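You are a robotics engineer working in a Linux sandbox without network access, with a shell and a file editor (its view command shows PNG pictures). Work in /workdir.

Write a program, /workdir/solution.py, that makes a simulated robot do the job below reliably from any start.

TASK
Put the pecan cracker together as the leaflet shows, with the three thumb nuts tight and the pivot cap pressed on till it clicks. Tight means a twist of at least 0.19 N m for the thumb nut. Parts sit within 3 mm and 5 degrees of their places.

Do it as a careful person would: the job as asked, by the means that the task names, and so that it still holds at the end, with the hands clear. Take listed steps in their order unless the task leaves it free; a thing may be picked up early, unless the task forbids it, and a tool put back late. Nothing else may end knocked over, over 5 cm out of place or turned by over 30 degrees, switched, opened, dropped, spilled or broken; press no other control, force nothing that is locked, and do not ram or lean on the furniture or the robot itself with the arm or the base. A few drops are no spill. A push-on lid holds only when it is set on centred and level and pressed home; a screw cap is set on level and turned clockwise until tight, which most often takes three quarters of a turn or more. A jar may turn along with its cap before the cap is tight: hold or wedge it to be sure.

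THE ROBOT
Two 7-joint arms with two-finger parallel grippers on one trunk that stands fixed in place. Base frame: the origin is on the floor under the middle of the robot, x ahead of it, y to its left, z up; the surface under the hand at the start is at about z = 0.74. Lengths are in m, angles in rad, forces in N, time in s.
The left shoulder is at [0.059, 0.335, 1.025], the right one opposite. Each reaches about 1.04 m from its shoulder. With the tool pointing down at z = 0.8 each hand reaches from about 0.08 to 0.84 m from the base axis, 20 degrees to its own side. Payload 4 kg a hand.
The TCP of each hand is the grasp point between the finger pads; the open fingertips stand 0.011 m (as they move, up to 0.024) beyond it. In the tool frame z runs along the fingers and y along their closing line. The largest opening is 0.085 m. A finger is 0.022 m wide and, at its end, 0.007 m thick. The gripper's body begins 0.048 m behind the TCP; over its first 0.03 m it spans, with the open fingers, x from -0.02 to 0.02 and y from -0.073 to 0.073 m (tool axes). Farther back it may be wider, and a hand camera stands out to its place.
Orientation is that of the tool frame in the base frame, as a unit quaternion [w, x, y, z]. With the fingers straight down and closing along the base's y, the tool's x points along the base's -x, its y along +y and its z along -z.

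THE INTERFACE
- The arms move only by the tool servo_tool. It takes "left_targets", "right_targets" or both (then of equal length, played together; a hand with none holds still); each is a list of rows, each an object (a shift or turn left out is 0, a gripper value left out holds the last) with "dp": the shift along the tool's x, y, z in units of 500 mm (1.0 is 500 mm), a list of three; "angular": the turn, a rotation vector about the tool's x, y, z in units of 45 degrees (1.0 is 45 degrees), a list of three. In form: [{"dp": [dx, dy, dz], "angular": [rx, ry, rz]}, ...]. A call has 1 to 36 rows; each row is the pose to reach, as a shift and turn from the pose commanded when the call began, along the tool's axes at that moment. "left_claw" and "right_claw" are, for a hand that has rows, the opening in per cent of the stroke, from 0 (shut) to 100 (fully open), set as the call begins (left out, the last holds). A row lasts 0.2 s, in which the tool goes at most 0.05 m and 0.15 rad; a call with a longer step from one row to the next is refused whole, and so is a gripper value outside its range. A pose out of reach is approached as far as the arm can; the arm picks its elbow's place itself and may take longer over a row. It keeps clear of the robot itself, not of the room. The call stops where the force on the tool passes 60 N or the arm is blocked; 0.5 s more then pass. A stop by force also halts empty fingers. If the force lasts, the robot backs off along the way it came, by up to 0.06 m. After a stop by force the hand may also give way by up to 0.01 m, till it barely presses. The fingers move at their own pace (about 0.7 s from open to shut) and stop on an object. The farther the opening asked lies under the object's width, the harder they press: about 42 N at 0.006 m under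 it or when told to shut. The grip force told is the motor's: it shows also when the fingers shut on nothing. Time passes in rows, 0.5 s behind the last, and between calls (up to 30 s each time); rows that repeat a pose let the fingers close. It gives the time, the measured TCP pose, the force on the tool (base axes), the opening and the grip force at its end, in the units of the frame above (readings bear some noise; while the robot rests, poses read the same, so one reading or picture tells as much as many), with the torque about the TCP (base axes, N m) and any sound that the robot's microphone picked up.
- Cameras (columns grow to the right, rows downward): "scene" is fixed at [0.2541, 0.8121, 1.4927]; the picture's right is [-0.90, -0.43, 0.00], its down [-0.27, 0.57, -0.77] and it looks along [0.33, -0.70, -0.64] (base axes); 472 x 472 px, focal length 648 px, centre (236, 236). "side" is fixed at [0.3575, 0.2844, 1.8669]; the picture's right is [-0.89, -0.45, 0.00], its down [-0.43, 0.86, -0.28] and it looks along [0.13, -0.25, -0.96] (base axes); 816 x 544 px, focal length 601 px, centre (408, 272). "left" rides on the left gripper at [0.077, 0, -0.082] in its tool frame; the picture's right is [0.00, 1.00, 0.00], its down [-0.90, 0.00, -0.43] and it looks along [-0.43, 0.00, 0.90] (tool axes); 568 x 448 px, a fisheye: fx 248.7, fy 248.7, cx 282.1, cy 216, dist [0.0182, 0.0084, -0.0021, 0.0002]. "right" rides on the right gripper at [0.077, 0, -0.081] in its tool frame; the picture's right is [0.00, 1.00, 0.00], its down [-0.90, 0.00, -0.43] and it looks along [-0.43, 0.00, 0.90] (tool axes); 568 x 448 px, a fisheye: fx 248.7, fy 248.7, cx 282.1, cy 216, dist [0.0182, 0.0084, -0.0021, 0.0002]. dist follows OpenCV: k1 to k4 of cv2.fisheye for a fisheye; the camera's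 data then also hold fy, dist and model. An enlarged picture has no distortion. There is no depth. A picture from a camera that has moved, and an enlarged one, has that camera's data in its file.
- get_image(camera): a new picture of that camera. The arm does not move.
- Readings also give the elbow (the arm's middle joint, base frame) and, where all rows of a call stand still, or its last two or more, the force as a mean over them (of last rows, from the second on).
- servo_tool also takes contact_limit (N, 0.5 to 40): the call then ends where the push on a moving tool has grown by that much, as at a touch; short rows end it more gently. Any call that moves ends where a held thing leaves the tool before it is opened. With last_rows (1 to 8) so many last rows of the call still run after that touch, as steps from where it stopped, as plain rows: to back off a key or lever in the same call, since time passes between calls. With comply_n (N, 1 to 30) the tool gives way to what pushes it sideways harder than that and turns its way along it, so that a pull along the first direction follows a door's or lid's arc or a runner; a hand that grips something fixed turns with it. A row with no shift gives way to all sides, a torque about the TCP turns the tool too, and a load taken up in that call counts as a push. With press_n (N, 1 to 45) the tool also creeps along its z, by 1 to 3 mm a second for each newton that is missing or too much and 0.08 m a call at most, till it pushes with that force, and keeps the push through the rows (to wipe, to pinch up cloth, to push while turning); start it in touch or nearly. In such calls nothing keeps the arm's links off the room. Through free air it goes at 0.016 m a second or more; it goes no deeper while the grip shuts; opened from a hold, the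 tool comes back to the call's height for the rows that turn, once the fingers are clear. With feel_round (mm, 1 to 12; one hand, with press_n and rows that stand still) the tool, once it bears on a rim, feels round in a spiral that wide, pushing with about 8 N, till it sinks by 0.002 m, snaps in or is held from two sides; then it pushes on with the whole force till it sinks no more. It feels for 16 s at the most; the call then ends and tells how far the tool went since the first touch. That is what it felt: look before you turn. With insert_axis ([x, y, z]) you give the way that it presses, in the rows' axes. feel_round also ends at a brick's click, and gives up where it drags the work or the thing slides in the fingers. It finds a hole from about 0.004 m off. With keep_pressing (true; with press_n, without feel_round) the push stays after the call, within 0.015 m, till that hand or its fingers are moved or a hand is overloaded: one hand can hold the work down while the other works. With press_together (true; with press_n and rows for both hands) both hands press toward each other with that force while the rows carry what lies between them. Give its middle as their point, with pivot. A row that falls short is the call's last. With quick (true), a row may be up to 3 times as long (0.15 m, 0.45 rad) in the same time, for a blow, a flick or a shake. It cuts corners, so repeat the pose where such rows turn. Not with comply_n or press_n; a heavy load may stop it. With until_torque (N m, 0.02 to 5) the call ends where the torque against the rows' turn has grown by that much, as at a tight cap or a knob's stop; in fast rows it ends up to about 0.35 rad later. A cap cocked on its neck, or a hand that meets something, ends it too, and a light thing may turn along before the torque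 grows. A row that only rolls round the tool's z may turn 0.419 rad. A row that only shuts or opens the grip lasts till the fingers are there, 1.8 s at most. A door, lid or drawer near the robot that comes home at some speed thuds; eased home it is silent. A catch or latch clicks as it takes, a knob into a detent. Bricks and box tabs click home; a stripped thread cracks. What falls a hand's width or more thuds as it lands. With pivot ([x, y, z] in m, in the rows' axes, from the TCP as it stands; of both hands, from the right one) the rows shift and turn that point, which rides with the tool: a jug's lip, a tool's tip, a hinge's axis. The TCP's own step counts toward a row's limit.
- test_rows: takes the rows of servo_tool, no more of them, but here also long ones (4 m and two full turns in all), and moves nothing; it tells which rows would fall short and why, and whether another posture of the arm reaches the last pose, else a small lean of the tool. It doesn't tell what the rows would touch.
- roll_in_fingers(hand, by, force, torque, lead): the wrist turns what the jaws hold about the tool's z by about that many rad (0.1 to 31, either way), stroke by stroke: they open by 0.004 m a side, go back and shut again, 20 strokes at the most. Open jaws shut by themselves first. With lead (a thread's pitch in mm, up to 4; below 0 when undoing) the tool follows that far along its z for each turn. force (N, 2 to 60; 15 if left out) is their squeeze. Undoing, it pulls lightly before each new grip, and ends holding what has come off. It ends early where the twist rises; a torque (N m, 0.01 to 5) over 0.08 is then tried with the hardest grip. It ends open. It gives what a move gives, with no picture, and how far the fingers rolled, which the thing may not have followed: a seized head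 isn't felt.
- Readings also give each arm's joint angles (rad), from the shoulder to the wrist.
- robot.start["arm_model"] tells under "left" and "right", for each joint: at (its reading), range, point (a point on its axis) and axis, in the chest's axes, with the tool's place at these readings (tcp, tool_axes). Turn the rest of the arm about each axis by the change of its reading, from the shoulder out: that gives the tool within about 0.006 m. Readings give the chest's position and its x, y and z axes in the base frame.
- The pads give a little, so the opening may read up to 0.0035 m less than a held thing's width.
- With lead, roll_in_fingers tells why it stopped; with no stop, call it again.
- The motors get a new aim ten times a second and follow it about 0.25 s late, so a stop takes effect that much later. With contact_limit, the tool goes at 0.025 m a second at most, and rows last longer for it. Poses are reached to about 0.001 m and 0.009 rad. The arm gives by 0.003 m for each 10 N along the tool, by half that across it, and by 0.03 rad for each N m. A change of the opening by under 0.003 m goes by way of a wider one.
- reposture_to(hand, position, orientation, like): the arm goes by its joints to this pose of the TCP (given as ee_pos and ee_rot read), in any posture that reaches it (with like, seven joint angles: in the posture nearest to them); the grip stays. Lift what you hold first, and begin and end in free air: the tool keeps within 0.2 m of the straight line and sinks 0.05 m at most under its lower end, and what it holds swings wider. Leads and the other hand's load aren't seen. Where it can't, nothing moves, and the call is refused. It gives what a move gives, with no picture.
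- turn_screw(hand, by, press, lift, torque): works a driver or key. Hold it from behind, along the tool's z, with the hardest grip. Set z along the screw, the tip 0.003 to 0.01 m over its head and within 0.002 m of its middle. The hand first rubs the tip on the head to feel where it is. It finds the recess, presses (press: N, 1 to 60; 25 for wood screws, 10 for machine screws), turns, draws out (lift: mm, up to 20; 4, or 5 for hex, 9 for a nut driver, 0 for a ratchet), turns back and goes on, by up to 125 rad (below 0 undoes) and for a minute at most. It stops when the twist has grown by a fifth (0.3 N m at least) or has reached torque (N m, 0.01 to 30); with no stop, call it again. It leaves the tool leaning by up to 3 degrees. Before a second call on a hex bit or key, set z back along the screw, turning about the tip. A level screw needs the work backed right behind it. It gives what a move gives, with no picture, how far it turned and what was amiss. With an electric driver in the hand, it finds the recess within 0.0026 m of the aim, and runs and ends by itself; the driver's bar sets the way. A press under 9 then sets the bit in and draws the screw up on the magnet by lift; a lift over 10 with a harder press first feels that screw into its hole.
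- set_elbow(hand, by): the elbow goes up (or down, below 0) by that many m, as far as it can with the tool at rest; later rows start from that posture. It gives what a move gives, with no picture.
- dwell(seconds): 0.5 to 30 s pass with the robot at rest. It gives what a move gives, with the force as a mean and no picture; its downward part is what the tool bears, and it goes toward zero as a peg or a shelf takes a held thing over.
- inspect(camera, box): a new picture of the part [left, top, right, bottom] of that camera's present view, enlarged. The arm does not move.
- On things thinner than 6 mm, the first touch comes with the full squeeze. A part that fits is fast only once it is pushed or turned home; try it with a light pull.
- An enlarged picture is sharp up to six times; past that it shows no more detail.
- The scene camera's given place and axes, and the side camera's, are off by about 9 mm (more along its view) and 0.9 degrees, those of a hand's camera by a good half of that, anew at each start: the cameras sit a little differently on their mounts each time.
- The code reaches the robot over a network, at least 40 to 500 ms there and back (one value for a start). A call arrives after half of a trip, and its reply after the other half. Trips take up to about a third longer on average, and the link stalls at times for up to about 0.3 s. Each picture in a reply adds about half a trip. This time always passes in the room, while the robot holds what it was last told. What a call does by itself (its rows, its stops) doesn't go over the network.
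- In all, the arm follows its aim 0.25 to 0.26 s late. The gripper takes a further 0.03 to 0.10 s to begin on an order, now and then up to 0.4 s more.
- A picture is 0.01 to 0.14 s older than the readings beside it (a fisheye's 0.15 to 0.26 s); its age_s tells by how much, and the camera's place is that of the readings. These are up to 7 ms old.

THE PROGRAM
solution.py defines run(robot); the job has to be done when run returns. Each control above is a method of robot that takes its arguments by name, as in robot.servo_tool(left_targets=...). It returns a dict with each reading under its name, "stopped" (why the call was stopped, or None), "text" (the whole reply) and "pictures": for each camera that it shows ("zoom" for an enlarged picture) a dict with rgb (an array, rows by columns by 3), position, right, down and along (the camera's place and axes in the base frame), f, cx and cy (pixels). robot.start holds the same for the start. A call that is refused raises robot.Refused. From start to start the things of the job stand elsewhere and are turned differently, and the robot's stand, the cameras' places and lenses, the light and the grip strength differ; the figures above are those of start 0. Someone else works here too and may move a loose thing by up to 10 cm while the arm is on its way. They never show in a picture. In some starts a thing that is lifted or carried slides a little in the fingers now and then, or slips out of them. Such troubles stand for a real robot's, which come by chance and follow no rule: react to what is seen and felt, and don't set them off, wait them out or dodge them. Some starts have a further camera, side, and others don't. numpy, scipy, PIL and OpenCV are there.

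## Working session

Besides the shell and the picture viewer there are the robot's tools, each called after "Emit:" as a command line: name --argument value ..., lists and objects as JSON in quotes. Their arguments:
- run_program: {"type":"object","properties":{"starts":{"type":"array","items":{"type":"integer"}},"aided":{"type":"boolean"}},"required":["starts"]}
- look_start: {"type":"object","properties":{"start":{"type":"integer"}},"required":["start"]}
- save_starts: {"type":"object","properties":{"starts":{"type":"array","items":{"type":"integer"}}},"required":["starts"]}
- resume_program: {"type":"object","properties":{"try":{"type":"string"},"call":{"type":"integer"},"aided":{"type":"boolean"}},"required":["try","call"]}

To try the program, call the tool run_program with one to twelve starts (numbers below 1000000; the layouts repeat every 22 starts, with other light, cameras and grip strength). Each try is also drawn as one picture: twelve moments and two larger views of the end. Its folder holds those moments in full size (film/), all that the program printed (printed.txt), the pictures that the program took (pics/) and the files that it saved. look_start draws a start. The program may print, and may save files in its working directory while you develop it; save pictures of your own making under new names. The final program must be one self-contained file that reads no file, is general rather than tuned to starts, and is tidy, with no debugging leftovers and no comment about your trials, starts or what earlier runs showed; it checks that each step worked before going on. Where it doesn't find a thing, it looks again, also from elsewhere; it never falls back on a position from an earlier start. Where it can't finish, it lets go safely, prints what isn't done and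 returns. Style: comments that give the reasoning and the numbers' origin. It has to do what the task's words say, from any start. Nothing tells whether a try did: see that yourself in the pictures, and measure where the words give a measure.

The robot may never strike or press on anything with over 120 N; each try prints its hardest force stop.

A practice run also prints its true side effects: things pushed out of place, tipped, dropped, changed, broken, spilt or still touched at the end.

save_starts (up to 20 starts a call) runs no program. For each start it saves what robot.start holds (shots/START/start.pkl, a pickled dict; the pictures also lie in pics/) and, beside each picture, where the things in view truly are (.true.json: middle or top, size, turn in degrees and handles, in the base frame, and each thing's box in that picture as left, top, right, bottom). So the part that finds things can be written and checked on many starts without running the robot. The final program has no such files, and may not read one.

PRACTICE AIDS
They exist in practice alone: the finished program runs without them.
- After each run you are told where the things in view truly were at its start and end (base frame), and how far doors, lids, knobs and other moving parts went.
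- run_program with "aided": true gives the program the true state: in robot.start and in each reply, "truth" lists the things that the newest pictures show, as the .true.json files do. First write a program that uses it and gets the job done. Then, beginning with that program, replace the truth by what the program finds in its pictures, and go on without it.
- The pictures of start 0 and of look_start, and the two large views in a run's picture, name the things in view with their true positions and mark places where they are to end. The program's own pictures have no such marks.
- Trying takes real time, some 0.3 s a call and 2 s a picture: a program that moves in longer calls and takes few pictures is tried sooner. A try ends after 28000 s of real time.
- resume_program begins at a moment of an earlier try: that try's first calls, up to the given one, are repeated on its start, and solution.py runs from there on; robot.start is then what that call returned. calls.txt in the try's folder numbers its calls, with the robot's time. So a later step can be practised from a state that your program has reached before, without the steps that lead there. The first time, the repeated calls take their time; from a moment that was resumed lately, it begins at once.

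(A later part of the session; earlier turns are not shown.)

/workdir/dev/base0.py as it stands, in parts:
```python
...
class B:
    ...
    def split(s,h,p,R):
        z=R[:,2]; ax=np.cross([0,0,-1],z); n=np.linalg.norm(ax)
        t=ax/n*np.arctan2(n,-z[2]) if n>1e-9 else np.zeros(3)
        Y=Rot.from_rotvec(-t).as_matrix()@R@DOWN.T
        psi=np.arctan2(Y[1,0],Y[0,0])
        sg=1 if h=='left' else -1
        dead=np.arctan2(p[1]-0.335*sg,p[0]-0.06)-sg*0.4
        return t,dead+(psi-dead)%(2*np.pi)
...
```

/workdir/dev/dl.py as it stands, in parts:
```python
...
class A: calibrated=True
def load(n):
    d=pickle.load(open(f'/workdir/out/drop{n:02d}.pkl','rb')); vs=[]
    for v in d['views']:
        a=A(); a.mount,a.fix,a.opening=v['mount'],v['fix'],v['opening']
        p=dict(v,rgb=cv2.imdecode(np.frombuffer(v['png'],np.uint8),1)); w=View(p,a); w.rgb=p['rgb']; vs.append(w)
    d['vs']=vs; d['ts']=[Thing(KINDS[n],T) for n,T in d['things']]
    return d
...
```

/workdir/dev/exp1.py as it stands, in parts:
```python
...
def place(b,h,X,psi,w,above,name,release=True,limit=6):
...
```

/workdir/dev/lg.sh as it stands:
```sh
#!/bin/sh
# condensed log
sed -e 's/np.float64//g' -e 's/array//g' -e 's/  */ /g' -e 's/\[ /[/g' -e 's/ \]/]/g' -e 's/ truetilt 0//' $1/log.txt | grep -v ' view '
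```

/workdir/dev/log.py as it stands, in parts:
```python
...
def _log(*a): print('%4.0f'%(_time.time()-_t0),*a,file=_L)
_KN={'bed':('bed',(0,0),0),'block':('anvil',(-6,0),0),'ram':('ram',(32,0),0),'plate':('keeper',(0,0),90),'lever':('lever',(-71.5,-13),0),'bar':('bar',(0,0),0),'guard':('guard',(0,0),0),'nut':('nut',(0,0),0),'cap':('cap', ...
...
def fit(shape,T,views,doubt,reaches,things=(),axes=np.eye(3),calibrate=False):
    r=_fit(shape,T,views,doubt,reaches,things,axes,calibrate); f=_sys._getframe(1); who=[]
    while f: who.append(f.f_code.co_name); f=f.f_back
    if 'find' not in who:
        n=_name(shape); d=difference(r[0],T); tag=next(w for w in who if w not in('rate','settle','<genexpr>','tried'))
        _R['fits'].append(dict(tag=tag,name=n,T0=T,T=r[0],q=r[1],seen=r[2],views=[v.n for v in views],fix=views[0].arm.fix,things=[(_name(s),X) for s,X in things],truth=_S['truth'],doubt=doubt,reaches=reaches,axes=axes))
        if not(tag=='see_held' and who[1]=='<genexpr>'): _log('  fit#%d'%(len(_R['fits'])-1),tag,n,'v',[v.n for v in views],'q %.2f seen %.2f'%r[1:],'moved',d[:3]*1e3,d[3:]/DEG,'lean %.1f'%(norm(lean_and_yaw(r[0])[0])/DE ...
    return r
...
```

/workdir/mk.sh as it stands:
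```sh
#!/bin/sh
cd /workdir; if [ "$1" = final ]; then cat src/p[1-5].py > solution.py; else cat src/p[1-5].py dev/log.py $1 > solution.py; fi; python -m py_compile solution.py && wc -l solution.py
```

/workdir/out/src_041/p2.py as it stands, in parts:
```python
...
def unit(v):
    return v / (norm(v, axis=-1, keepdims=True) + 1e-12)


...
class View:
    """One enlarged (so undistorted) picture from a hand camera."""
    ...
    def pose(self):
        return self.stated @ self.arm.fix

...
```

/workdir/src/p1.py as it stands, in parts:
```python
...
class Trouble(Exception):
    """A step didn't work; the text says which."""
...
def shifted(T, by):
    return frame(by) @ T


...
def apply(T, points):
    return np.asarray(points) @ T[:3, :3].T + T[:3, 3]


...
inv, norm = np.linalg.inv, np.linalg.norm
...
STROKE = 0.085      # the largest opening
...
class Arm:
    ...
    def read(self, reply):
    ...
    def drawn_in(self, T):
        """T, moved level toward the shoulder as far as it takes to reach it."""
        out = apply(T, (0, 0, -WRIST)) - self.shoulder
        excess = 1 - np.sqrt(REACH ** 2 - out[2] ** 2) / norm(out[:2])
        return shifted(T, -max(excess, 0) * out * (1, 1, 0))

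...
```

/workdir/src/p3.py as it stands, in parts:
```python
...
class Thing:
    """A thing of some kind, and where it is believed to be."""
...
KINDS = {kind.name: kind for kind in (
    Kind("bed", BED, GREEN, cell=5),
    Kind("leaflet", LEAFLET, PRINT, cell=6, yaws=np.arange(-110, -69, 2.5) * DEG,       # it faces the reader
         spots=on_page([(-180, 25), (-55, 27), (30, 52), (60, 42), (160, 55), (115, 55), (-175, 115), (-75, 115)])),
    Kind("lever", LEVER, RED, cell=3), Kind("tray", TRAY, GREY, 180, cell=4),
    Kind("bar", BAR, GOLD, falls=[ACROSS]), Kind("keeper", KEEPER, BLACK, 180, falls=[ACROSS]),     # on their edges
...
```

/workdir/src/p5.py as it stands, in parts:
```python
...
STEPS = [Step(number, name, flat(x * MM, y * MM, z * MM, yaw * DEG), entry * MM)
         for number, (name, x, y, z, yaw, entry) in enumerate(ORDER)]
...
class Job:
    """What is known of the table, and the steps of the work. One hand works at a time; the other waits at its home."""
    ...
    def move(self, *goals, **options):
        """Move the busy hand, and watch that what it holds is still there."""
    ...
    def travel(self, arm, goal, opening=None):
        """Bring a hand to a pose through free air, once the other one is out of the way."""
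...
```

```bash
cd /workdir; cat > out/drops2.py <<'E'

_run1=_run
def _run(robot):
    if not robot.start.get('truth'): return _run1(robot)
    rng=np.random.default_rng(int(abs(robot.start['left_ee_pos'][0])*1e4)); done=set(); ins=Job.insert
    def insert(job,step,put):
        if step.number in done or step.number==5: return ins(job,step,put)
        done.add(step.number); arm,part=job.busy,job.held.part
        a=rng.uniform(0,2*np.pi); r=0.06*np.sqrt(rng.uniform()); b=arm.pose[:3,3]-put[:3,3]; b=unit(b*(1,1,0))
        T=arm.drawn_in(shifted(put,(r*np.cos(a),r*np.sin(a),0.072-step.place[2,3]))@inv(job.held.hold))
        job.travel(arm,arm.drawn_in(shifted(T,0.02*b)))
        _log('DROP',step.name)
        job.move(arm.drawn_in(shifted(T,-0.01*b)),step=0.02,opening=min(STROKE,arm.opening+0.012))
        job.held,job.dropped[part.name]=None,part.middle
        raise Trouble(f'(rig) dropped the {part.name}')
    Job.insert=insert
    lr=Job.look_round
    def look_round(job,kind,point):
        r=lr(job,kind,point); _log('ROUND',kind.name,r and ('%.2f'%r[0],apply(inv(job.bed.pose),apply(r[1],kind.shape.middle))*1e3,r[1][2,:3]),[(apply(inv(job.bed.pose),t['centre']).round(3)*1e3,t.get('tilt')) for t in _S['truth'] or [] if _KN.get(t['name'].split()[-1],'?')[0]==kind.name]); return r
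    Job.look_round=look_round
    _run1(robot)
_run2=run
def run(robot):
    _run2(robot)
    if robot.start.get('truth'): raise SystemError('practice rig')
E
python - <<'E'
s=open('/workdir/dev/log.py').read()
s=s.replace("if 'find' not in who:","if 'find' not in who and 'find_propped' not in who:")
open('/workdir/dev/log.py','w').write(s)
E
./mk.sh out/drops2.py
```

```text
1721 solution.py
```

Emit:
run_program --starts '[611,612,613,614]' --aided true

```text
start 611: the program crashed; ended at 5144 s after 1525 calls; force stops 0; side effects: none; picture: runs/043_start611/film.png
truly, at the start (base frame, m): cracker bed middle [0.406, 0.123, 0.769], turned 66.0 degrees; anvil block middle [0.578, -0.016, 0.753], turned 25.0 degrees; ram middle [0.678, -0.146, 0.76], turned 49.0 degrees; keeper plate middle [0.681, 0.077, 0.745], turned 178.0 degrees; cracker lever middle [0.776, -0.127, 0.76], turned 83.0 degrees; connecting bar middle [0.533, -0.213, 0.745], turned -33.0 degrees; shell guard middle [0.698, 0.205, 0.76], turned -60.0 degrees; thumb nut middle [0.44, -0.337, 0.747], turned 135.0 degrees; thumb nut middle [0.666, -0.362, 0.747], turned 53.0 degrees; thumb nut middle [0.446, -0.43, 0.747], turned 72.0 degrees; pivot cap middle [0.638, -0.457, 0.748], turned 145.0 degrees; parts tray middle [0.55, -0.39, 0.745], turned -90.0 degrees
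truly, at the end (base frame, m): cracker bed middle [0.406, 0.123, 0.769], turned 66.0 degrees; anvil block middle [0.351, 0.03, 0.767], turned 66.0 degrees; ram middle [0.392, 0.121, 0.774], turned 68.0 degrees; keeper plate middle [0.391, 0.118, 0.78], turned -114.0 degrees; cracker lever middle [0.776, -0.127, 0.76], turned 83.0 degrees; connecting bar middle [0.533, -0.213, 0.745], turned -33.0 degrees; shell guard middle [0.698, 0.205, 0.76], turned -60.0 degrees; thumb nut middle [0.349, 0.024, 0.787], turned -125.0 degrees; thumb nut middle [0.366, 0.13, 0.792], turned -127.0 degrees; thumb nut middle [0.36, 0.101, 0.773], turned 163.0 degrees; pivot cap middle [0.638, -0.457, 0.748], turned 145.0 degrees; parts tray middle [0.55, -0.39, 0.745], turned -90.0 degrees
Trouble: (rig) dropped the anvil.
Trouble: the nut slipped out of the fingers.
Trouble: the nut isn't where it was.
Trouble: the fingers didn't close on the nut.
Trouble: the nut isn't where it was.
Trouble: the nut isn't where it was.
Trouble: the nut isn't where it was.
Trouble: the nut slipped out of the fingers.
Trouble: (rig) dropped the ram.
Trouble: (rig) dropped the keeper.
Trouble: the keeper slipped out of the fingers.
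Trouble: (rig) dropped the nut.
Trouble: neither hand can get at the nut.
Trouble: the nut isn't where it was.
Trouble: the nut isn't where it was.
Trouble: the fingers didn't close on the nut.
Trouble: the nut isn't where it was.
Trouble: the fingers didn't close on the nut.
Trouble: the nut isn't where it was.
Trouble: the nut isn't where it was.
Trouble: no nut is to be seen.
Trouble: the nut isn't where it was.
Trouble: no nut is to be seen.
Trouble: no nut is to be seen.
Trouble: the nut isn't where it was.
Not done: nut, lever, cap, bar, guard.
Traceback (most recent call last):
  File "solution.py", line 1721, in run
    if robot.start.get('truth'): raise SystemError('practice rig')
                                 ^^^^^^^^^^^^^^^^^^^^^^^^^^^^^^^^^
SystemError: practice rig

start 612: the program crashed; ended at 1420 s after 607 calls; force stops 0; side effects: none; picture: runs/043_start612/film.png
truly, at the start (base frame, m): cracker bed middle [0.51, -0.008, 0.769], turned -8.0 degrees; anvil block middle [0.558, 0.276, 0.753], turned -134.0 degrees; ram middle [0.67, 0.203, 0.76], turned -176.0 degrees; keeper plate middle [0.774, -0.01, 0.745], turned 172.0 degrees; cracker lever middle [0.754, -0.258, 0.76], turned -88.0 degrees; connecting bar middle [0.67, -0.233, 0.745], turned 44.0 degrees; shell guard middle [0.419, 0.132, 0.76], turned -36.0 degrees; thumb nut middle [0.781, -0.111, 0.747], turned -14.0 degrees; thumb nut middle [0.363, -0.217, 0.747], turned 64.0 degrees; thumb nut middle [0.64, -0.326, 0.747], turned -171.0 degrees; pivot cap middle [0.706, -0.065, 0.748], turned 35.0 degrees; parts tray middle [0.55, -0.29, 0.745], turned -90.0 degrees
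truly, at the end (base frame, m): cracker bed middle [0.51, -0.008, 0.769], turned -8.0 degrees; anvil block middle [0.406, 0.02, 0.767], turned -8.0 degrees; ram middle [0.67, 0.203, 0.76], turned -176.0 degrees; keeper plate middle [0.774, -0.01, 0.745], turned 172.0 degrees; cracker lever middle [0.754, -0.258, 0.76], turned -88.0 degrees; connecting bar middle [0.67, -0.233, 0.745], turned 44.0 degrees; shell guard middle [0.472, 0.199, 0.76], turned -121.0 degrees; thumb nut middle [0.781, -0.111, 0.747], turned -14.0 degrees; thumb nut middle [0.37, -0.09, 0.753], turned 173.0 degrees; thumb nut middle [0.64, -0.326, 0.747], turned -171.0 degrees; pivot cap middle [0.706, -0.065, 0.748], turned 35.0 degrees; parts tray middle [0.55, -0.29, 0.745], turned -90.0 degrees
Trouble: (rig) dropped the anvil.
Trouble: (rig) dropped the nut.
Trouble: no grip will bring the nut to its place.
Trouble: the nut isn't where it was.
Trouble: no grip will bring the nut to its place.
Trouble: no grip will bring the nut to its place.
Trouble: the nut isn't where it was.
Trouble: no grip will bring the nut to its place.
Trouble: no grip will bring the nut to its place.
Not done: nut, ram, keeper, nut, nut, lever, cap, bar, guard.
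Traceback (most recent call last):
  File "solution.py", line 1721, in run
    if robot.start.get('truth'): raise SystemError('practice rig')
                                 ^^^^^^^^^^^^^^^^^^^^^^^^^^^^^^^^^
SystemError: practice rig

start 613: the program crashed; ended at 2328 s after 780 calls; force stops 0; side effects: none; picture: runs/043_start613/film.png
truly, at the start (base frame, m): cracker bed middle [0.65, -0.096, 0.769], turned -178.0 degrees; anvil block middle [0.459, 0.088, 0.753], turned -104.0 degrees; ram middle [0.742, 0.031, 0.76], turned 26.0 degrees; keeper plate middle [0.637, 0.116, 0.745], turned 90.0 degrees; cracker lever middle [0.785, -0.413, 0.76], turned -15.0 degrees; connecting bar middle [0.59, -0.474, 0.745], turned -9.0 degrees; shell guard middle [0.621, 0.236, 0.76], turned 35.0 degrees; thumb nut middle [0.594, -0.309, 0.747], turned 36.0 degrees; thumb nut middle [0.669, -0.199, 0.747], turned 139.0 degrees; thumb nut middle [0.756, -0.317, 0.747], turned -45.0 degrees; pivot cap middle [0.472, -0.259, 0.752], turned 148.0 degrees; parts tray middle [0.426, -0.303, 0.745], turned -103.0 degrees
truly, at the end (base frame, m): cracker bed middle [0.65, -0.096, 0.769], turned -178.0 degrees; anvil block middle [0.757, -0.104, 0.767], turned -179.0 degrees; ram middle [0.658, -0.107, 0.774], turned -179.0 degrees; keeper plate middle [0.661, -0.106, 0.78], turned -178.0 degrees; cracker lever middle [0.494, -0.094, 0.774], turned -179.0 degrees; connecting bar middle [0.596, -0.108, 0.779], turned -178.0 degrees; shell guard middle [0.709, -0.105, 0.774], turned -178.0 degrees; thumb nut middle [0.661, -0.135, 0.792], turned 14.0 degrees; thumb nut middle [0.763, -0.104, 0.787], turned -112.0 degrees; thumb nut middle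 [0.659, -0.079, 0.792], turned 33.0 degrees; pivot cap middle [0.565, -0.08, 0.783], turned -74.0 degrees; parts tray middle [0.436, -0.306, 0.745], turned -100.0 degrees
Trouble: (rig) dropped the anvil.
Trouble: (rig) dropped the nut.
Trouble: (rig) dropped the ram.
Trouble: (rig) dropped the keeper.
Trouble: (rig) dropped the nut.
Trouble: (rig) dropped the lever.
Trouble: (rig) dropped the cap.
Trouble: (rig) dropped the bar.
Trouble: (rig) dropped the guard.
The cracker is assembled.
Traceback (most recent call last):
  File "solution.py", line 1721, in run
    if robot.start.get('truth'): raise SystemError('practice rig')
                                 ^^^^^^^^^^^^^^^^^^^^^^^^^^^^^^^^^
SystemError: practice rig

start 614: the program crashed; ended at 2324 s after 765 calls; force stops 0; side effects: none; picture: runs/043_start614/film.png
truly, at the start (base frame, m): cracker bed middle [0.642, 0.1, 0.769], turned 166.0 degrees; anvil block middle [0.756, 0.232, 0.753], turned -95.0 degrees; ram middle [0.86, 0.279, 0.76], turned 139.0 degrees; keeper plate middle [0.642, 0.278, 0.745], turned 109.0 degrees; cracker lever middle [0.442, -0.107, 0.76], turned 143.0 degrees; connecting bar middle [0.652, -0.197, 0.745], turned 51.0 degrees; shell guard middle [0.492, 0.272, 0.76], turned -73.0 degrees; thumb nut middle [0.669, -0.283, 0.747], turned 105.0 degrees; thumb nut middle [0.758, -0.289, 0.747], turned -153.0 degrees; thumb nut middle [0.728, -0.354, 0.747], turned 8.0 degrees; pivot cap middle [0.587, -0.415, 0.748], turned 128.0 degrees; parts tray middle [0.55, -0.29, 0.745], turned -90.0 degrees
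truly, at the end (base frame, m): cracker bed middle [0.642, 0.1, 0.769], turned 166.0 degrees; anvil block middle [0.743, 0.062, 0.767], turned 166.0 degrees; ram middle [0.648, 0.087, 0.774], turned 166.0 degrees; keeper plate middle [0.649, 0.087, 0.78], turned -14.0 degrees; cracker lever middle [0.493, 0.142, 0.774], turned 166.0 degrees; connecting bar middle [0.588, 0.102, 0.779], turned 166.0 degrees; shell guard middle [0.697, 0.075, 0.774], turned -14.0 degrees; thumb nut middle [0.642, 0.059, 0.792], turned 151.0 degrees; thumb nut middle [0.749, 0.061, 0.787], turned 175.0 degrees; thumb nut middle [0.656, 0.113, 0.792], turned 94.0 degrees; pivot cap middle [0.565, 0.138, 0.783], turned 48.0 degrees; parts tray middle [0.55, -0.29, 0.745], turned -90.0 degrees
Trouble: the anvil isn't where it was.
Trouble: (rig) dropped the anvil.
Trouble: (rig) dropped the nut.
Trouble: (rig) dropped the ram.
Trouble: (rig) dropped the keeper.
Trouble: (rig) dropped the nut.
Trouble: (rig) dropped the lever.
Trouble: (rig) dropped the cap.
Trouble: (rig) dropped the bar.
Trouble: (rig) dropped the guard.
The cracker is assembled.
Traceback (most recent call last):
  File "solution.py", line 1721, in run
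    if robot.start.get('truth'): raise SystemError('practice rig')
                                 ^^^^^^^^^^^^^^^^^^^^^^^^^^^^^^^^^
SystemError: practice rig
```

```bash
cd /workdir; cp out/final_041.py solution.py; sh dev/lg.sh runs/043_start612 | grep -v " play \| fit#.* see_bed\| find \(bed\|leaflet\|lever\|tray\|bar\|keeper\|ram\|guard\|cap\)" | sed -n '/DROP nut/,$p' | cut -c1-210 | head -60
```

```text
 478 DROP nut
 479 TROUBLE (rig) dropped the nut
 479 CLEAR_HAND call 130
 481 SURVEY nut call 132
 503 SEE_FALLEN_IN nut call 145
 508 fit#45 see_fallen_in nut v [42] q 0.39 seen 0.12 moved [2.09 -1.72 0.01] [-0. -0. 1.04] lean 0.1 err [-1.9 44.72 32.98] yaw 0 truetilt 180
 515 find nut ('0.91', ([780.48, -110.82, 747.52]), '-0') err [-0.52 0.18 -0.06] yaw 0
 517 find nut ('0.91', ([639.66, -324.72, 747.54]), '-1') err [-0.34 1.28 -0.04] yaw 0
 518 find nut ('0.47', ([461.84, 617.14, 747.58]), '1') err [-319.16 728.14 0.] yaw 0
 535 find nut ('0.50', ([402.68, -31.52, 765.75]), '-85') err [40.38 177.93 25.75] yaw 0
 545 ROUND nut ('0.84', ([-103.3 , -33.23, 22.02]), ([-0., -0., -1.])) [(([284., -63., 7.]), 0), (([-102., -33., 21.]), 180), (([175., -296., 7.]), 0)]
 545 MOUNT nut call 153
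 546 PLAN nut right grip [0. 0. 10.2] 25.4 tilt 65 cost 2.0 staged
 558 fit#46 see_loose nut v [46] q 0.94 seen 0.16 moved [0.4 1.35 0.03] [0.01 0.01 -0.14] lean 180.0 err [-0.44 1.65 16.04] yaw 0 truetilt 180
 558 find nut None 
 561 SET_DOWN call 159
 571 fit#47 see_held nut v [47] q 0.94 seen 0.13 moved [-1.04 0.48 0.91] [0.02 0.04 -0.04] lean 89.9 err [5.19 -3.64 18.05] yaw 0 truetilt 90
 579 PLAN nut left grip [0. 0. 10.2] 25.4 tilt 0 cost 8.0 staged
 589 STRAIGHTEN right [0.69 0.62 -0.02 1.4 -0.43 1.28 -1.13] [0.35 0.08 0.95] [-0.65 0.14 -0.36 1.61 0.05 1.4 2.73] None
 595 fit#48 see_loose nut v [48] q 0.96 seen 0.14 moved [-2.38 -4.23 -0.02] [-0. -0. -0.48] lean 90.0 err [5.92 -4.44 14.98] yaw 0 truetilt 90
 595 find nut ('0.94', ([337.68, 85.85, 751.99]), '-35') err [-19.08 298.56 11.99] yaw 0
 601 SET_DOWN call 172
 606 fit#49 see_held nut v [49] q 0.98 seen 0.10 moved [-0.06 -0.38 0.19] [-0.51 0.06 0.02] lean 90.4 err [-1.25 -6.89 16.02] yaw 0 truetilt 90
 614 PLAN nut right grip [0. 0. 10.2] 25.4 tilt 0 cost 8.0 staged
 622 fit#50 see_loose nut v [50] q 0.96 seen 0.14 moved [-0.26 -0.65 0.03] [0.01 -0. -0.3] lean 90.0 err [-1.39 -7.14 15.03] yaw 0 truetilt 90
 622 find nut ('0.97', ([369.77, -90.65, 752.04]), '-99') err [5.62 118.86 12.04] yaw 0
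 627 SET_DOWN call 184
 631 fit#51 see_held nut v [51] q 0.98 seen 0.09 moved [0.06 -0.24 -0.11] [-0.01 -0.02 0.01] lean 90.0 err [-1.62 -6.83 15.45] yaw 0 truetilt 90
 638 PLAN nut right grip [0. 0. 10.2] 25.4 tilt 0 cost 8.0 staged
 641 fit#52 see_loose nut v [52] q 0.97 seen 0.14 moved [-0.29 0.62 0.03] [0.01 -0. -0.07] lean 90.0 err [-1.25 -6.9 15.03] yaw 0 truetilt 90
 641 find nut ('0.96', ([369.71, -89.39, 752.03]), '-97') err [5.76 120.1 12.03] yaw 0
 647 SET_DOWN call 195
 651 fit#53 see_held nut v [53] q 0.98 seen 0.09 moved [-0.01 -0.44 -0.04] [-0.07 -0.02 0.02] lean 90.1 err [-1.28 -6.97 16.12] yaw 0 truetilt 90
 659 PLAN nut right grip [0. 0. 10.2] 25.4 tilt 0 cost 8.0 staged
 662 fit#54 see_loose nut v [54] q 0.96 seen 0.14 moved [-1.2 0.83 0.03] [0.01 -0. -0.12] lean 90.0 err [-1.15 -6.69 15.03] yaw 0 truetilt 90
 662 find nut ('0.96', ([368.81, -89.17, 752.03]), '-97') err [4.86 120.31 12.03] yaw 0
 667 SET_DOWN call 206
 671 fit#55 see_held nut v [55] q 0.98 seen 0.09 moved [-0.02 -0.27 -0.04] [-0.02 -0.02 0.03] lean 90.1 err [-1.03 -7.36 15.14] yaw 0 truetilt 90
 678 PLAN nut right grip [0. 0. 10.2] 25.4 tilt 0 cost 8.0 staged
 681 fit#56 see_loose nut v [56] q 0.97 seen 0.14 moved [-0.51 0.56 0.03] [0.01 -0. -0.13] lean 90.0 err [-1.46 -6.96 15.03] yaw 0 truetilt 90
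 682 find nut ('0.96', ([369.52, -89.45, 752.03]), '-97') err [5.56 120.04 12.03] yaw 0
 687 SET_DOWN call 217
 691 fit#57 see_held nut v [57] q 0.98 seen 0.09 moved [-0.09 -0.61 -0.01] [-0.07 -0.01 0.03] lean 89.9 err [-0.76 -6.95 15.33] yaw 0 truetilt 90
 698 TROUBLE no grip will bring the nut to its place
 698 CLEAR_HAND call 223
 701 SURVEY nut call 225
 726 SEE_FALLEN_IN nut call 238
 730 fit#59 see_fallen_in nut v [64] q 0.35 seen 0.12 moved [1.43 0.43 0.01] [0. -0. 0.08] lean 0.1 err [31.16 111.32 50.3] yaw 0 truetilt 90
 738 find nut ('0.90', ([640.06, -325.13, 747.56]), '-2') err [0.06 0.87 -0.01] yaw 0
 739 find nut ('0.94', ([781.34, -110.49, 747.48]), '-1') err [0.34 0.5 -0.09] yaw 0
 740 find nut ('0.86', ([435.72, -36.89, 765.8]), '-99') err [71.5 172.64 25.81] yaw 0
 741 MOUNT nut call 240
 741 PLAN nut right grip [0. 0. 10.2] 25.4 tilt 0 cost 10.1 staged
 755 fit#60 see_loose nut v [65] q 0.39 seen 0.13 moved [0.59 -0.19 -0.] [0. 0. 3.87] lean 90.0 err [65.1 45.45 28.8] yaw 0 truetilt 90
 755 find nut None 
 755 TROUBLE the nut isn't where it was
 755 CLEAR_HAND call 243
 757 SURVEY nut call 245
 779 SEE_FALLEN_IN nut call 258
 783 fit#62 see_fallen_in nut v [72] q 0.35 seen 0.12 moved [2.18 -2.36 0.01] [-0. 0. -1.61] lean 0.1 err [31.25 107.57 49.73] yaw 0 truetilt 90
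```

```bash
cd /workdir; sh dev/lg.sh runs/043_start611 | grep "ROUND\|TROUBLE\|PLAN\|DROP\|SEEK\|see_loose\|^ *[0-9]* MOUNT" | cut -c1-230 | awk '/SEEK/{s=1} {if(!(s&&/ROUND/&&n++>5))print}' | head -90
```

```text
 103 MOUNT anvil call 27
 103 PLAN anvil left grip [0. 0. 11.] 29.8 tilt 0 cost 1.4 direct
 119 fit#4 see_loose anvil v [12] q 0.97 seen 0.23 moved [-0.2 0.31 0.01] [0. -0.01 -0.98] lean 0.0 err [-0.25 -1.26 -0.11] yaw 0
 119 fit#5 see_loose anvil v [12] q 0.77 seen 0.24 moved [-0.13 0.3 0.05] [0.01 -0.02 -1.08] lean 0.0 err [-0.18 -1.28 -0.07] yaw 90
 119 fit#6 see_loose anvil v [12] q 0.76 seen 0.23 moved [-0.24 0.3 0.07] [0. -0.01 -0.92] lean 0.0 err [-0.29 -1.27 -0.05] yaw -180
 119 fit#7 see_loose anvil v [12] q 0.76 seen 0.24 moved [-0.14 0.3 0.05] [0.01 -0.02 -1.04] lean 0.0 err [-0.18 -1.28 -0.07] yaw -90
 129 DROP anvil
 131 TROUBLE (rig) dropped the anvil
 191 MOUNT anvil call 53
 191 PLAN anvil right grip [0. 0. 12.8] 29.8 tilt 0 cost 8.0 staged
 205 fit#13 see_loose anvil v [20] q 0.88 seen 0.21 moved [-0.51 -0.06 -0.09] [0.01 -0.03 0.63] lean 180.0 err [-0.58 0.2 25.97] yaw 0 truetilt 180
 205 fit#14 see_loose anvil v [20] q 0.65 seen 0.22 moved [-0.52 -0.14 -0.09] [0.03 -0.03 0.81] lean 180.0 err [-0.58 0.12 25.97] yaw 0 truetilt 180
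 205 fit#15 see_loose anvil v [20] q 0.67 seen 0.20 moved [-0.48 -0.08 -0.08] [0.01 -0.02 0.77] lean 180.0 err [-0.54 0.18 25.98] yaw 0 truetilt 180
 205 fit#16 see_loose anvil v [20] q 0.67 seen 0.22 moved [-0.61 -0.07 -0.09] [0.02 -0.03 0.4] lean 180.0 err [-0.68 0.19 25.97] yaw 0 truetilt 180
 223 PLAN anvil left grip [0. 0. 12.8] 29.8 tilt 65 cost 1.4 staged
 231 fit#18 see_loose anvil v [22] q 0.91 seen 0.20 moved [-0.37 -0.22 -0.03] [-0.01 0.02 0.] lean 180.0 err [-0.32 -1.2 25.97] yaw 0 truetilt 180
 231 fit#19 see_loose anvil v [22] q 0.64 seen 0.22 moved [-0.21 -0.27 -0.1] [0.01 0.02 0.17] lean 180.0 err [-0.16 -1.25 25.9] yaw 0 truetilt 180
 231 fit#20 see_loose anvil v [22] q 0.67 seen 0.21 moved [-0.34 -0.19 -0.06] [0.01 -0. -0.07] lean 180.0 err [-0.29 -1.17 25.94] yaw 0 truetilt 180
 231 fit#21 see_loose anvil v [22] q 0.64 seen 0.22 moved [-0.21 -0.27 -0.1] [0.01 0.02 0.17] lean 180.0 err [-0.16 -1.25 25.9] yaw 0 truetilt 180
 255 PLAN anvil right grip [0. 0. 12.8] 29.8 tilt 65 cost 0.0 staged
 269 fit#23 see_loose anvil v [24] q 0.93 seen 0.23 moved [0.69 1.1 -0.02] [0.03 0.01 0.03] lean 90.0 err [-0.47 20.7 14.98] yaw 1 truetilt 90
 269 fit#24 see_loose anvil v [24] q 0.51 seen 0.23 moved [1.03 -0.44 0.01] [-0. 0.01 6.73] lean 90.0 err [-12.57 6.4 15.01] yaw 75 truetilt 90
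 269 fit#25 see_loose anvil v [24] q 0.73 seen 0.22 moved [0.69 1.14 0.03] [0.03 -0.01 0.06] lean 90.0 err [-0.15 -4.46 15.03] yaw -127 truetilt 90
 269 fit#26 see_loose anvil v [24] q 0.46 seen 0.22 moved [-0.46 2.15 0.] [-0. -0.02 7.57] lean 90.0 err [11.14 9.31 15.] yaw -63 truetilt 90
 294 PLAN anvil right grip [0. 0. 11.] 29.8 tilt 0 cost 1.4 direct
 311 fit#28 see_loose anvil v [26] q 0.97 seen 0.23 moved [0.5 0.88 0.01] [-0.02 0.01 0.24] lean 0.0 err [0.52 -0.07 0.01] yaw 0
 311 fit#29 see_loose anvil v [26] q 0.71 seen 0.24 moved [0.48 0.98 0.04] [-0.01 -0. 0.25] lean 0.0 err [0.5 0.03 0.04] yaw 90
 311 fit#30 see_loose anvil v [26] q 0.75 seen 0.23 moved [0.51 0.96 -0.03] [0.01 0. 0.17] lean 0.0 err [0.53 0.01 -0.03] yaw -180
 311 fit#31 see_loose anvil v [26] q 0.69 seen 0.24 moved [0.48 0.98 0.04] [-0.01 -0. 0.24] lean 0.0 err [0.5 0.03 0.04] yaw -90
 355 MOUNT nut call 106
 355 PLAN nut right grip [0. 0. 4.] 25.4 tilt 0 cost 1.3 direct
 361 fit#38 see_loose nut v [30] q 0.90 seen 0.12 moved [0.04 0.26 0.] [-0.01 0.01 2.04] lean 0.0 err [-0.59 0.44 -0.] yaw 0
 371 TROUBLE the nut slipped out of the fingers
 422 MOUNT nut call 130
 422 PLAN nut left grip [0. 0. 10.2] 25.4 tilt 0 cost 9.9 staged
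 434 fit#41 see_loose nut v [38] q 0.33 seen 0.14 moved [1.38 -1.08 -0.01] [0. 0. -1.02] lean 90.0 err [-8.31 369.41 31.79] yaw 0 truetilt 39
 434 TROUBLE the nut isn't where it was
 498 ROUND nut ('0.80', ([-403.96, -213.59, 7.86]), ([-0., -0., 1.])) [(([-404., -215., 9.]), 39), (([-336., -435., 6.]), 0), (([-488., -262., 6.]), 0)]
 499 MOUNT nut call 157
 499 PLAN nut right grip [0. 0. 4.] 25.4 tilt 0 cost 1.3 direct
 509 fit#44 see_loose nut v [49] q 0.72 seen 0.12 moved [0.54 0.5 0.01] [0.01 0.01 2.76] lean 0.0 err [-1.07 0.9 7.22] yaw 0 truetilt 39
 514 TROUBLE the fingers didn't close on the nut
 556 MOUNT nut call 180
 556 PLAN nut left grip [0. 0. 10.2] 25.4 tilt 0 cost 9.8 staged
 565 fit#47 see_loose nut v [57] q 0.28 seen 0.14 moved [0.77 -0.84 0.] [0. 0. 0.28] lean 90.0 err [-11.45 357.86 30.8] yaw 0 truetilt 90
 565 TROUBLE the nut isn't where it was
 609 MOUNT nut call 200
 610 PLAN nut left grip [0. 0. 10.2] 25.4 tilt 0 cost 9.8 staged
 620 fit#50 see_loose nut v [65] q 0.24 seen 0.14 moved [-0.63 -1.73 0.03] [-0.01 -0.01 -1.24] lean 90.0 err [-27.88 336.65 30.83] yaw 0 truetilt 90
 620 TROUBLE the nut isn't where it was
 696 ROUND nut ('0.49', ([-412.72, -213.31, 11.01]), ([1., 0., -0.])) [(([-412., -213., 12.]), 90), (([-336., -434., 6.]), 0), (([-488., -261., 6.]), 0)]
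 697 MOUNT nut call 227
 697 PLAN nut left grip [0. 0. 10.2] 25.4 tilt 0 cost 10.1 staged
 713 fit#53 see_loose nut v [76] q 0.28 seen 0.14 moved [-0.47 1.54 0.] [-0. -0.01 5.39] lean 90.0 err [-1.27 396.44 30.87] yaw 0 truetilt 90
 713 TROUBLE the nut isn't where it was
 788 ROUND nut ('0.47', ([-412.75, -212.43, 12.22]), ([1., 0., -0.])) [(([-412., -212., 13.]), 90), (([-337., -434., 7.]), 0), (([-489., -260., 7.]), 0)]
 789 MOUNT nut call 255
 789 PLAN nut right grip [0. 0. 10.2] 25.4 tilt 0 cost 8.0 staged
 798 fit#56 see_loose nut v [87] q 0.96 seen 0.14 moved [0.01 0.75 0.03] [-0.01 -0.01 -0.64] lean 90.0 err [5.6 -4.05 17.02] yaw 0 truetilt 90
 815 PLAN nut right grip [0. 0. 10.2] 25.4 tilt 65 cost 0.7 staged
 819 fit#58 see_loose nut v [89] q 0.94 seen 0.14 moved [1.4 2.55 0.05] [-0.04 0.01 0.25] lean 90.0 err [1.47 10.05 17.05] yaw 0 truetilt 90
 825 TROUBLE the nut slipped out of the fingers
 902 ROUND nut ('0.75', ([-115.92, -67.74, 12.36]), ([1., 0., -0.])) [(([-115., -68., 13.]), 90), (([-337., -433., 7.]), 0), (([-489., -260., 7.]), 0)]
 950 ROUND nut ('0.76', ([-115.99, -67.86, 12.44]), ([1., 0., -0.])) [(([-115., -68., 13.]), 90), (([-337., -433., 7.]), 0), (([-489., -260., 7.]), 0)]
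 994 ROUND nut ('0.78', ([-115.93, -67.76, 12.1]), ([1., 0., -0.])) [(([-115., -68., 13.]), 90), (([-337., -433., 7.]), 0), (([-489., -260., 7.]), 0)]
 995 MOUNT nut call 308
 995 PLAN nut right grip [-8. 0. -3.] 15.05 tilt 0 cost 3.1 staged
1017 fit#61 see_loose nut v [106] q 0.91 seen 0.13 moved [0.26 0.47 0.04] [-0. -0. 1.23] lean 90.0 err [2.07 7.17 15.11] yaw 0 truetilt 90
1047 PLAN nut right grip [0. 0. 10.2] 25.4 tilt 65 cost 0.7 staged
1055 fit#63 see_loose nut v [108] q 0.91 seen 0.14 moved [-1.88 2.44 0.06] [-0.04 0. 0.48] lean 90.0 err [1.19 8.94 16.06] yaw 0 truetilt 90
1087 PLAN nut left grip [0. 0. 4.] 25.4 tilt 0 cost 1.2 direct
1110 fit#65 see_loose nut v [110] q 0.92 seen 0.12 moved [0.78 -3.07 0.] [-0. 0.01 0.63] lean 0.0 err [-1.22 -1.07 0.] yaw 0
1467 MOUNT ram call 393
1467 PLAN ram right grip [-5. 0. 3.] 19.400000000000002 tilt 0 cost 2.8 direct
1482 fit#71 see_loose ram v [114] q 0.80 seen 0.31 moved [-0.1 0.04 -0.07] [-0.01 0. -0.33] lean 0.0 err [-0.55 -0.62 -0.24] yaw -1
1482 fit#72 see_loose ram v [114] q 0.46 seen 0.30 moved [0.32 0.96 -0.04] [-0.01 -0. -0.01] lean 0.0 err [-42.14 -47.58 -0.21] yaw 180
1499 DROP ram
1501 TROUBLE (rig) dropped the ram
1612 ROUND ram ('0.84', ([-53.82, 13.86, 41.77]), ([0.17, 0.63, 0.76])) [(([-53., 14., 41.]), 43)]
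1616 MOUNT ram call 424
1616 PLAN ram right grip [-32. 0. 3.] 19.400000000000002 tilt 40 cost 4.4 staged
1651 fit#76 see_loose ram v [125] q 0.74 seen 0.32 moved [-0.34 1.18 0.13] [0. 0.14 -0.17] lean 40.5 err [-9.12 10.52 19.05] yaw 4 truetilt 43
1651 fit#77 see_loose ram v [125] q 0.23 seen 0.24 moved [-2.05 0.43 -0.] [-0. -0. -4.65] lean 40.4 err [-35.76 -58.45 18.91] yaw 179 truetilt 43
1676 PLAN ram left grip [-5. 0. 3.] 19.400000000000002 tilt 0 cost 2.4 direct
1688 fit#79 see_loose ram v [127] q 0.85 seen 0.30 moved [-0.39 -0.1 0.17] [-0.03 0.05 0.04] lean 0.1 err [-0.52 -1.17 0.17] yaw 0
1688 fit#80 see_loose ram v [127] q 0.64 seen 0.32 moved [0.65 1.01 0.09] [0.01 -0.01 -0.66] lean 0.0 err [-52.27 -35.7 0.09] yaw 179
1722 MOUNT keeper call 451
1722 PLAN keeper left grip [0. 0. 2.2] 75.8 tilt 0 cost 2.6 direct
1727 fit#87 see_loose keeper v [131] q 0.95 seen 0.27 moved [-0.61 0.65 -0.37] [-0. -0.08 0.06] lean 0.1 err [-0.39 -1.03 -0.26] yaw 0
1741 DROP keeper
```

```bash
cd /workdir; sh dev/lg.sh runs/043_start611 | sed -n '/DROP nut/,$p' | grep "ROUND\|TROUBLE\|PLAN\|SEEK\|see_loose" | cut -c1-150 | head -24; for s in 613 614; do echo $s; sh dev/lg.sh runs/043_start$s | grep "ROUND\|PLAN\|DROP" | cut -c1-130 | sed -e 's/ grip \[[^]]*\]//' | awk '/DROP/{printf "\n"} {$1="";printf "%s;",$0}' | sed -e 's/PLAN [a-z]* //g' -e 's/ tilt / t/g' -e 's/ cost / c/g'; echo; done
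```

```text
2004 TROUBLE (rig) dropped the nut
2075 ROUND nut ('0.76', ([-37.18, 35.22, 33.85]), ([1., 0., -0.])) [(([-113., 13., 47.]), 0), (([-337., -434., 6.]), 0), (([-37., 36., 34.]), 95)]
2077 PLAN nut left grip [-8. 0. 0.] 24.3 tilt 0 cost 8.3 staged
2093 fit#105 see_loose nut v [167] q 0.83 seen 0.14 moved [-0.33 -0.62 -0.02] [0.01 -0. 0.42] lean 90.0 err [1.31 6.14 18.08] yaw 0 truetilt 95
2095 TROUBLE neither hand can get at the nut
2175 ROUND nut None [(([-113., 12., 46.]), 0), (([-336., -435., 6.]), 0), (([-37., 35., 33.]), 95)]
2176 PLAN nut right grip [0. 0. 10.2] 25.4 tilt 0 cost 10.2 staged
2196 fit#108 see_loose nut v [178] q 0.40 seen 0.13 moved [-2.11 1.57 0.01] [0. 0.01 -3.17] lean 90.0 err [54.23 -26.84 -14.19] yaw 0
2196 TROUBLE the nut isn't where it was
2275 ROUND nut None [(([-113., 13., 47.]), 0), (([-337., -433., 7.]), 0), (([-37., 36., 34.]), 95)]
2276 PLAN nut left grip [0. 0. 10.2] 25.4 tilt 0 cost 9.8 staged
2289 fit#111 see_loose nut v [189] q 0.29 seen 0.14 moved [0.86 -0.73 0.] [0. 0. 1.3] lean 90.0 err [72.67 -7.02 -14.2] yaw 0
2289 TROUBLE the nut isn't where it was
2371 ROUND nut ('0.62', ([-37.48, 34.13, 43.95]), ([1., 0., 0.])) [(([-113., 13., 47.]), 0), (([-337., -433., 7.]), 0), (([-37., 36., 34.]), 95)]
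2372 PLAN nut left grip [8. 0. -3.] 24.3 tilt 0 cost 4.4 staged
2385 fit#114 see_loose nut v [200] q 0.68 seen 0.14 moved [-1.98 0. -0.02] [0. -0. -2.] lean 90.0 err [-2.23 -8.88 27.96] yaw 0 truetilt 95
2392 TROUBLE the fingers didn't close on the nut
2478 ROUND nut None [(([-113., 12., 46.]), 0), (([-337., -434., 6.]), 0), (([-38., 34., 32.]), 92)]
2478 PLAN nut left grip [0. 0. 10.2] 25.4 tilt 0 cost 8.0 staged
2492 fit#117 see_loose nut v [211] q 0.25 seen 0.14 moved [-4.01 -1.04 -0.] [-0. 0. -0.09] lean 90.0 err [43.62 435.64 -4.] yaw 0 truetilt 92
2492 PLAN nut left grip [0. 0. 10.2] 25.4 tilt 0 cost 8.0 staged
2497 fit#118 see_loose nut v [212] q 0.06 seen 0.14 moved [0.29 -3.56 -0.] [0. -0. -0.28] lean 90.0 err [19.8 410.54 -4.] yaw 0 truetilt 92
2497 PLAN nut left grip [0. 0. 10.2] 25.4 tilt 0 cost 8.0 staged
2502 fit#119 see_loose nut v [213] q 0.25 seen 0.14 moved [3. 3.03 0.] [0. 0. 1.36] lean 90.0 err [6.71 417.46 -4.] yaw 0 truetilt 92
613
 right 29.8 t8 c4.1 direct;
 DROP anvil; right 41.9 t52 c21.0 staged; right 41.9 t65 c0.6 staged; right 29.8 t8 c3.9 direct; right 25.4 t8 c3.5 direct;
 DROP nut; ROUND nut ('0.88', ([-173.52, 166.81, 12.8]), ([1., -0., 0.])) [(([62., 212., 7.]), 0), (([-173., 167., 13.]), 90), (([-100.,; right 25.4 t17 c14.2 staged; left 25.4 t65 c0.3 staged; right 25.4 t8 c3.5 direct; left 19.400000000000002 t12 c3.2 staged; right 19.400000000000002 t0 c2.2 direct;
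 DROP ram; ROUND ram ('0.90', ([-36.78, 17.21, 27.29]), ([0.23, -0.64, -0.73])) [(([-37., 4., 41.]), 44)]; right 19.1 t48 c10.6 staged; right 79.9 t65 c0.8 staged; left 79.9 t65 c0.2 staged; right 19.400000000000002 t0 c2.2 direct; right 75.8 t4 c4.7 direct;
 DROP keeper; right 27.8 t0 c1.7 staged; right 75.8 t0 c2.6 direct; right 25.4 t0 c1.1 direct;
 DROP nut; right 25.4 t0 c1.1 direct; right 25.4 t0 c1.6 direct; right 11.6 t0 c2.4 direct;
 DROP lever; ROUND lever ('0.86', ([166.48, 33.92, 27.95]), ([-0.18, -0.25, 0.95])) [(([167., 35., 28.]), 18)]; right 11.6 t16 c3.4 staged; right 11.6 t0 c2.0 direct; right 20.0 t0 c4.4 direct;
 DROP cap; ROUND cap ('0.71', ([141.38, 71.75, 10.13]), ([1., 0., -0.])) [(([142., 71., 10.]), 90)]; right 20.0 t0 c8.0 staged; left 20.0 t65 c0.3 staged; right 20.0 t0 c1.7 direct; right 18.700000000000003 t0 c0.9 direct;
 DROP bar; right 79.6 t0 c6.4 staged; right 18.700000000000003 t0 c0.5 direct; left 45.8 t17 c4.9 direct;
 DROP guard; left 54.6 t0 c8.0 staged; left 54.6 t65 c0.4 staged; right 45.8 t0 c0.4 direct;
614
 left 29.8 t8 c4.6 direct; left 41.9 t12 c5.9 staged; left 29.8 t8 c3.9 direct;
 DROP anvil; ROUND anvil ('0.79', ([-78.99, -86.8 , 14.84]), ([-0., -1., -0.])) [(([-79., -86., 16.]), 90)]; left 41.9 t0 c8.6 staged; left 41.9 t65 c0.6 staged; left 29.8 t8 c3.9 direct; right 25.4 t17 c5.6 direct;
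 DROP nut; ROUND nut ('0.84', ([-87.26, 99.1 , 8.35]), ([0., 0., -1.])) [(([-120., 365., 8.]), 0), (([-87., 99., 8.]), 180), (([-194., 4; right 25.4 t65 c0.5 staged; left 25.4 t65 c0.3 staged; left 25.4 t8 c3.5 direct; left 19.400000000000002 t17 c4.2 staged; left 19.400000000000002 t0 c2.2 direct;
 DROP ram; ROUND ram ('0.80', ([26.3 , 85.39, 21.13]), ([-0., 0., 1.])) [(([26., 85., 21.]), 0)]; left 19.400000000000002 t0 c3.1 staged; left 19.400000000000002 t0 c2.2 direct; left 75.8 t0 c2.6 direct;
 DROP keeper; ROUND keeper ('0.84', ([26.13, -46.49, 28.28]), ([0., 1., 0.])) [(([26., -46., 28.]), 90)]; left 75.8 t0 c8.0 staged; left 75.8 t65 c0.5 staged; left 75.8 t0 c2.6 direct; right 25.4 t0 c2.1 direct;
 DROP nut; left 25.4 t0 c1.7 direct; right 25.4 t8 c3.9 direct; left 11.6 t0 c2.3 direct;
 DROP lever; left 11.6 t0 c3.2 direct; right 20.0 t0 c2.7 direct;
 DROP cap; ROUND cap ('0.76', ([54.75, -16.47, 22.03]), ([0., 0., 1.])) [(([54., -17., 23.]), 0)]; left 20.0 t0 c3.3 direct; right 18.700000000000003 t0 c1.3 direct;
 DROP bar; ROUND bar ('0.73', ([52.27, -33.15, 20.31]), ([-0., -0., 1.])) [(([52., -33., 20.]), 0)]; left 18.700000000000003 t0 c5.3 staged; left 18.700000000000003 t0 c0.5 direct; left 45.8 t0 c0.4 direct;
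 DROP guard; ROUND guard ('0.87', ([-38.28, -22.04, 48.27]), ([0.15, 0.57, 0.81])) [(([-38., -22., 48.]), 37)]; left 45.8 t35 c1.0 staged; left 45.8 t0 c0.4 direct;
```

```bash
cd /workdir/dev; cat > rl.py <<'E'
from dl import *
import glob
def rec(run): return pickle.load(open(glob.glob(f'/workdir/runs/{run}*/rec.pkl')[0],'rb'))
def view(R,n):
    v=R['views'][n]; a=A(); a.mount,a.fix,a.opening=v['mount'],v['fix'],v['opening']
    p=dict(v,rgb=cv2.imdecode(np.frombuffer(v['png'],np.uint8),1)); w=View(p,a); w.rgb=p['rgb']; return w
def things(R,call):
    out=[]
    for n,T,st in R['states'][call]['things']:
        t=Thing(KINDS[n],np.array(T)); t.step=None if st is None else STEPS[st]; out.append(t)
    return out
class Rb: start=pickle.load(open('/workdir/shots/0/start.pkl','rb'))
def job(R,call):
    j=Job(Rb); j.things=things(R,call); j.bed=j.things[0]; return j
E
grep -n " view \|ROUND\|MOUNT" ../runs/043_start611/log.txt | grep -B3 -A1 ROUND | sed -n '1,5p' | cut -c1-70; grep -n " view \|ROUND\|MOUNT\|DROP" ../runs/043_start611/log.txt | sed -n '/DROP nut/,$p' | grep -B3 -A1 ROUND | sed -n '1,5p' | cut -c1-70; grep -B1 -A2 "neither" ../runs/043_start611/log.txt | cut -c1-90
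```

```text
285: 481   view 46 r f 452
287: 484   view 47 r f 453
289: 488   view 48 r f 453
291: 498 ROUND nut ('0.80', array([-403.96, -213.59,    7.86]), array(
293: 499 MOUNT nut call 157
946:2053   view 164 l f 475
948:2058   view 165 l f 474
950:2064   view 166 l f 476
952:2075 ROUND nut ('0.76', array([-37.18,  35.22,  33.85]), array([ 1
954:2075 MOUNT nut call 563
2093  find nut ('0.80', array([359.13, 106.02, 765.82]), '80') err [-79.54 450.48  25.82] 
2095 TROUBLE neither hand can get at the nut
2095 CLEAR_HAND call 565
2097   play l 3 t=1639 goal [357.7  94.4 857.8] off [ 0.04 -0.54 -0.26] 0.2 open 84.5 G0 F
```

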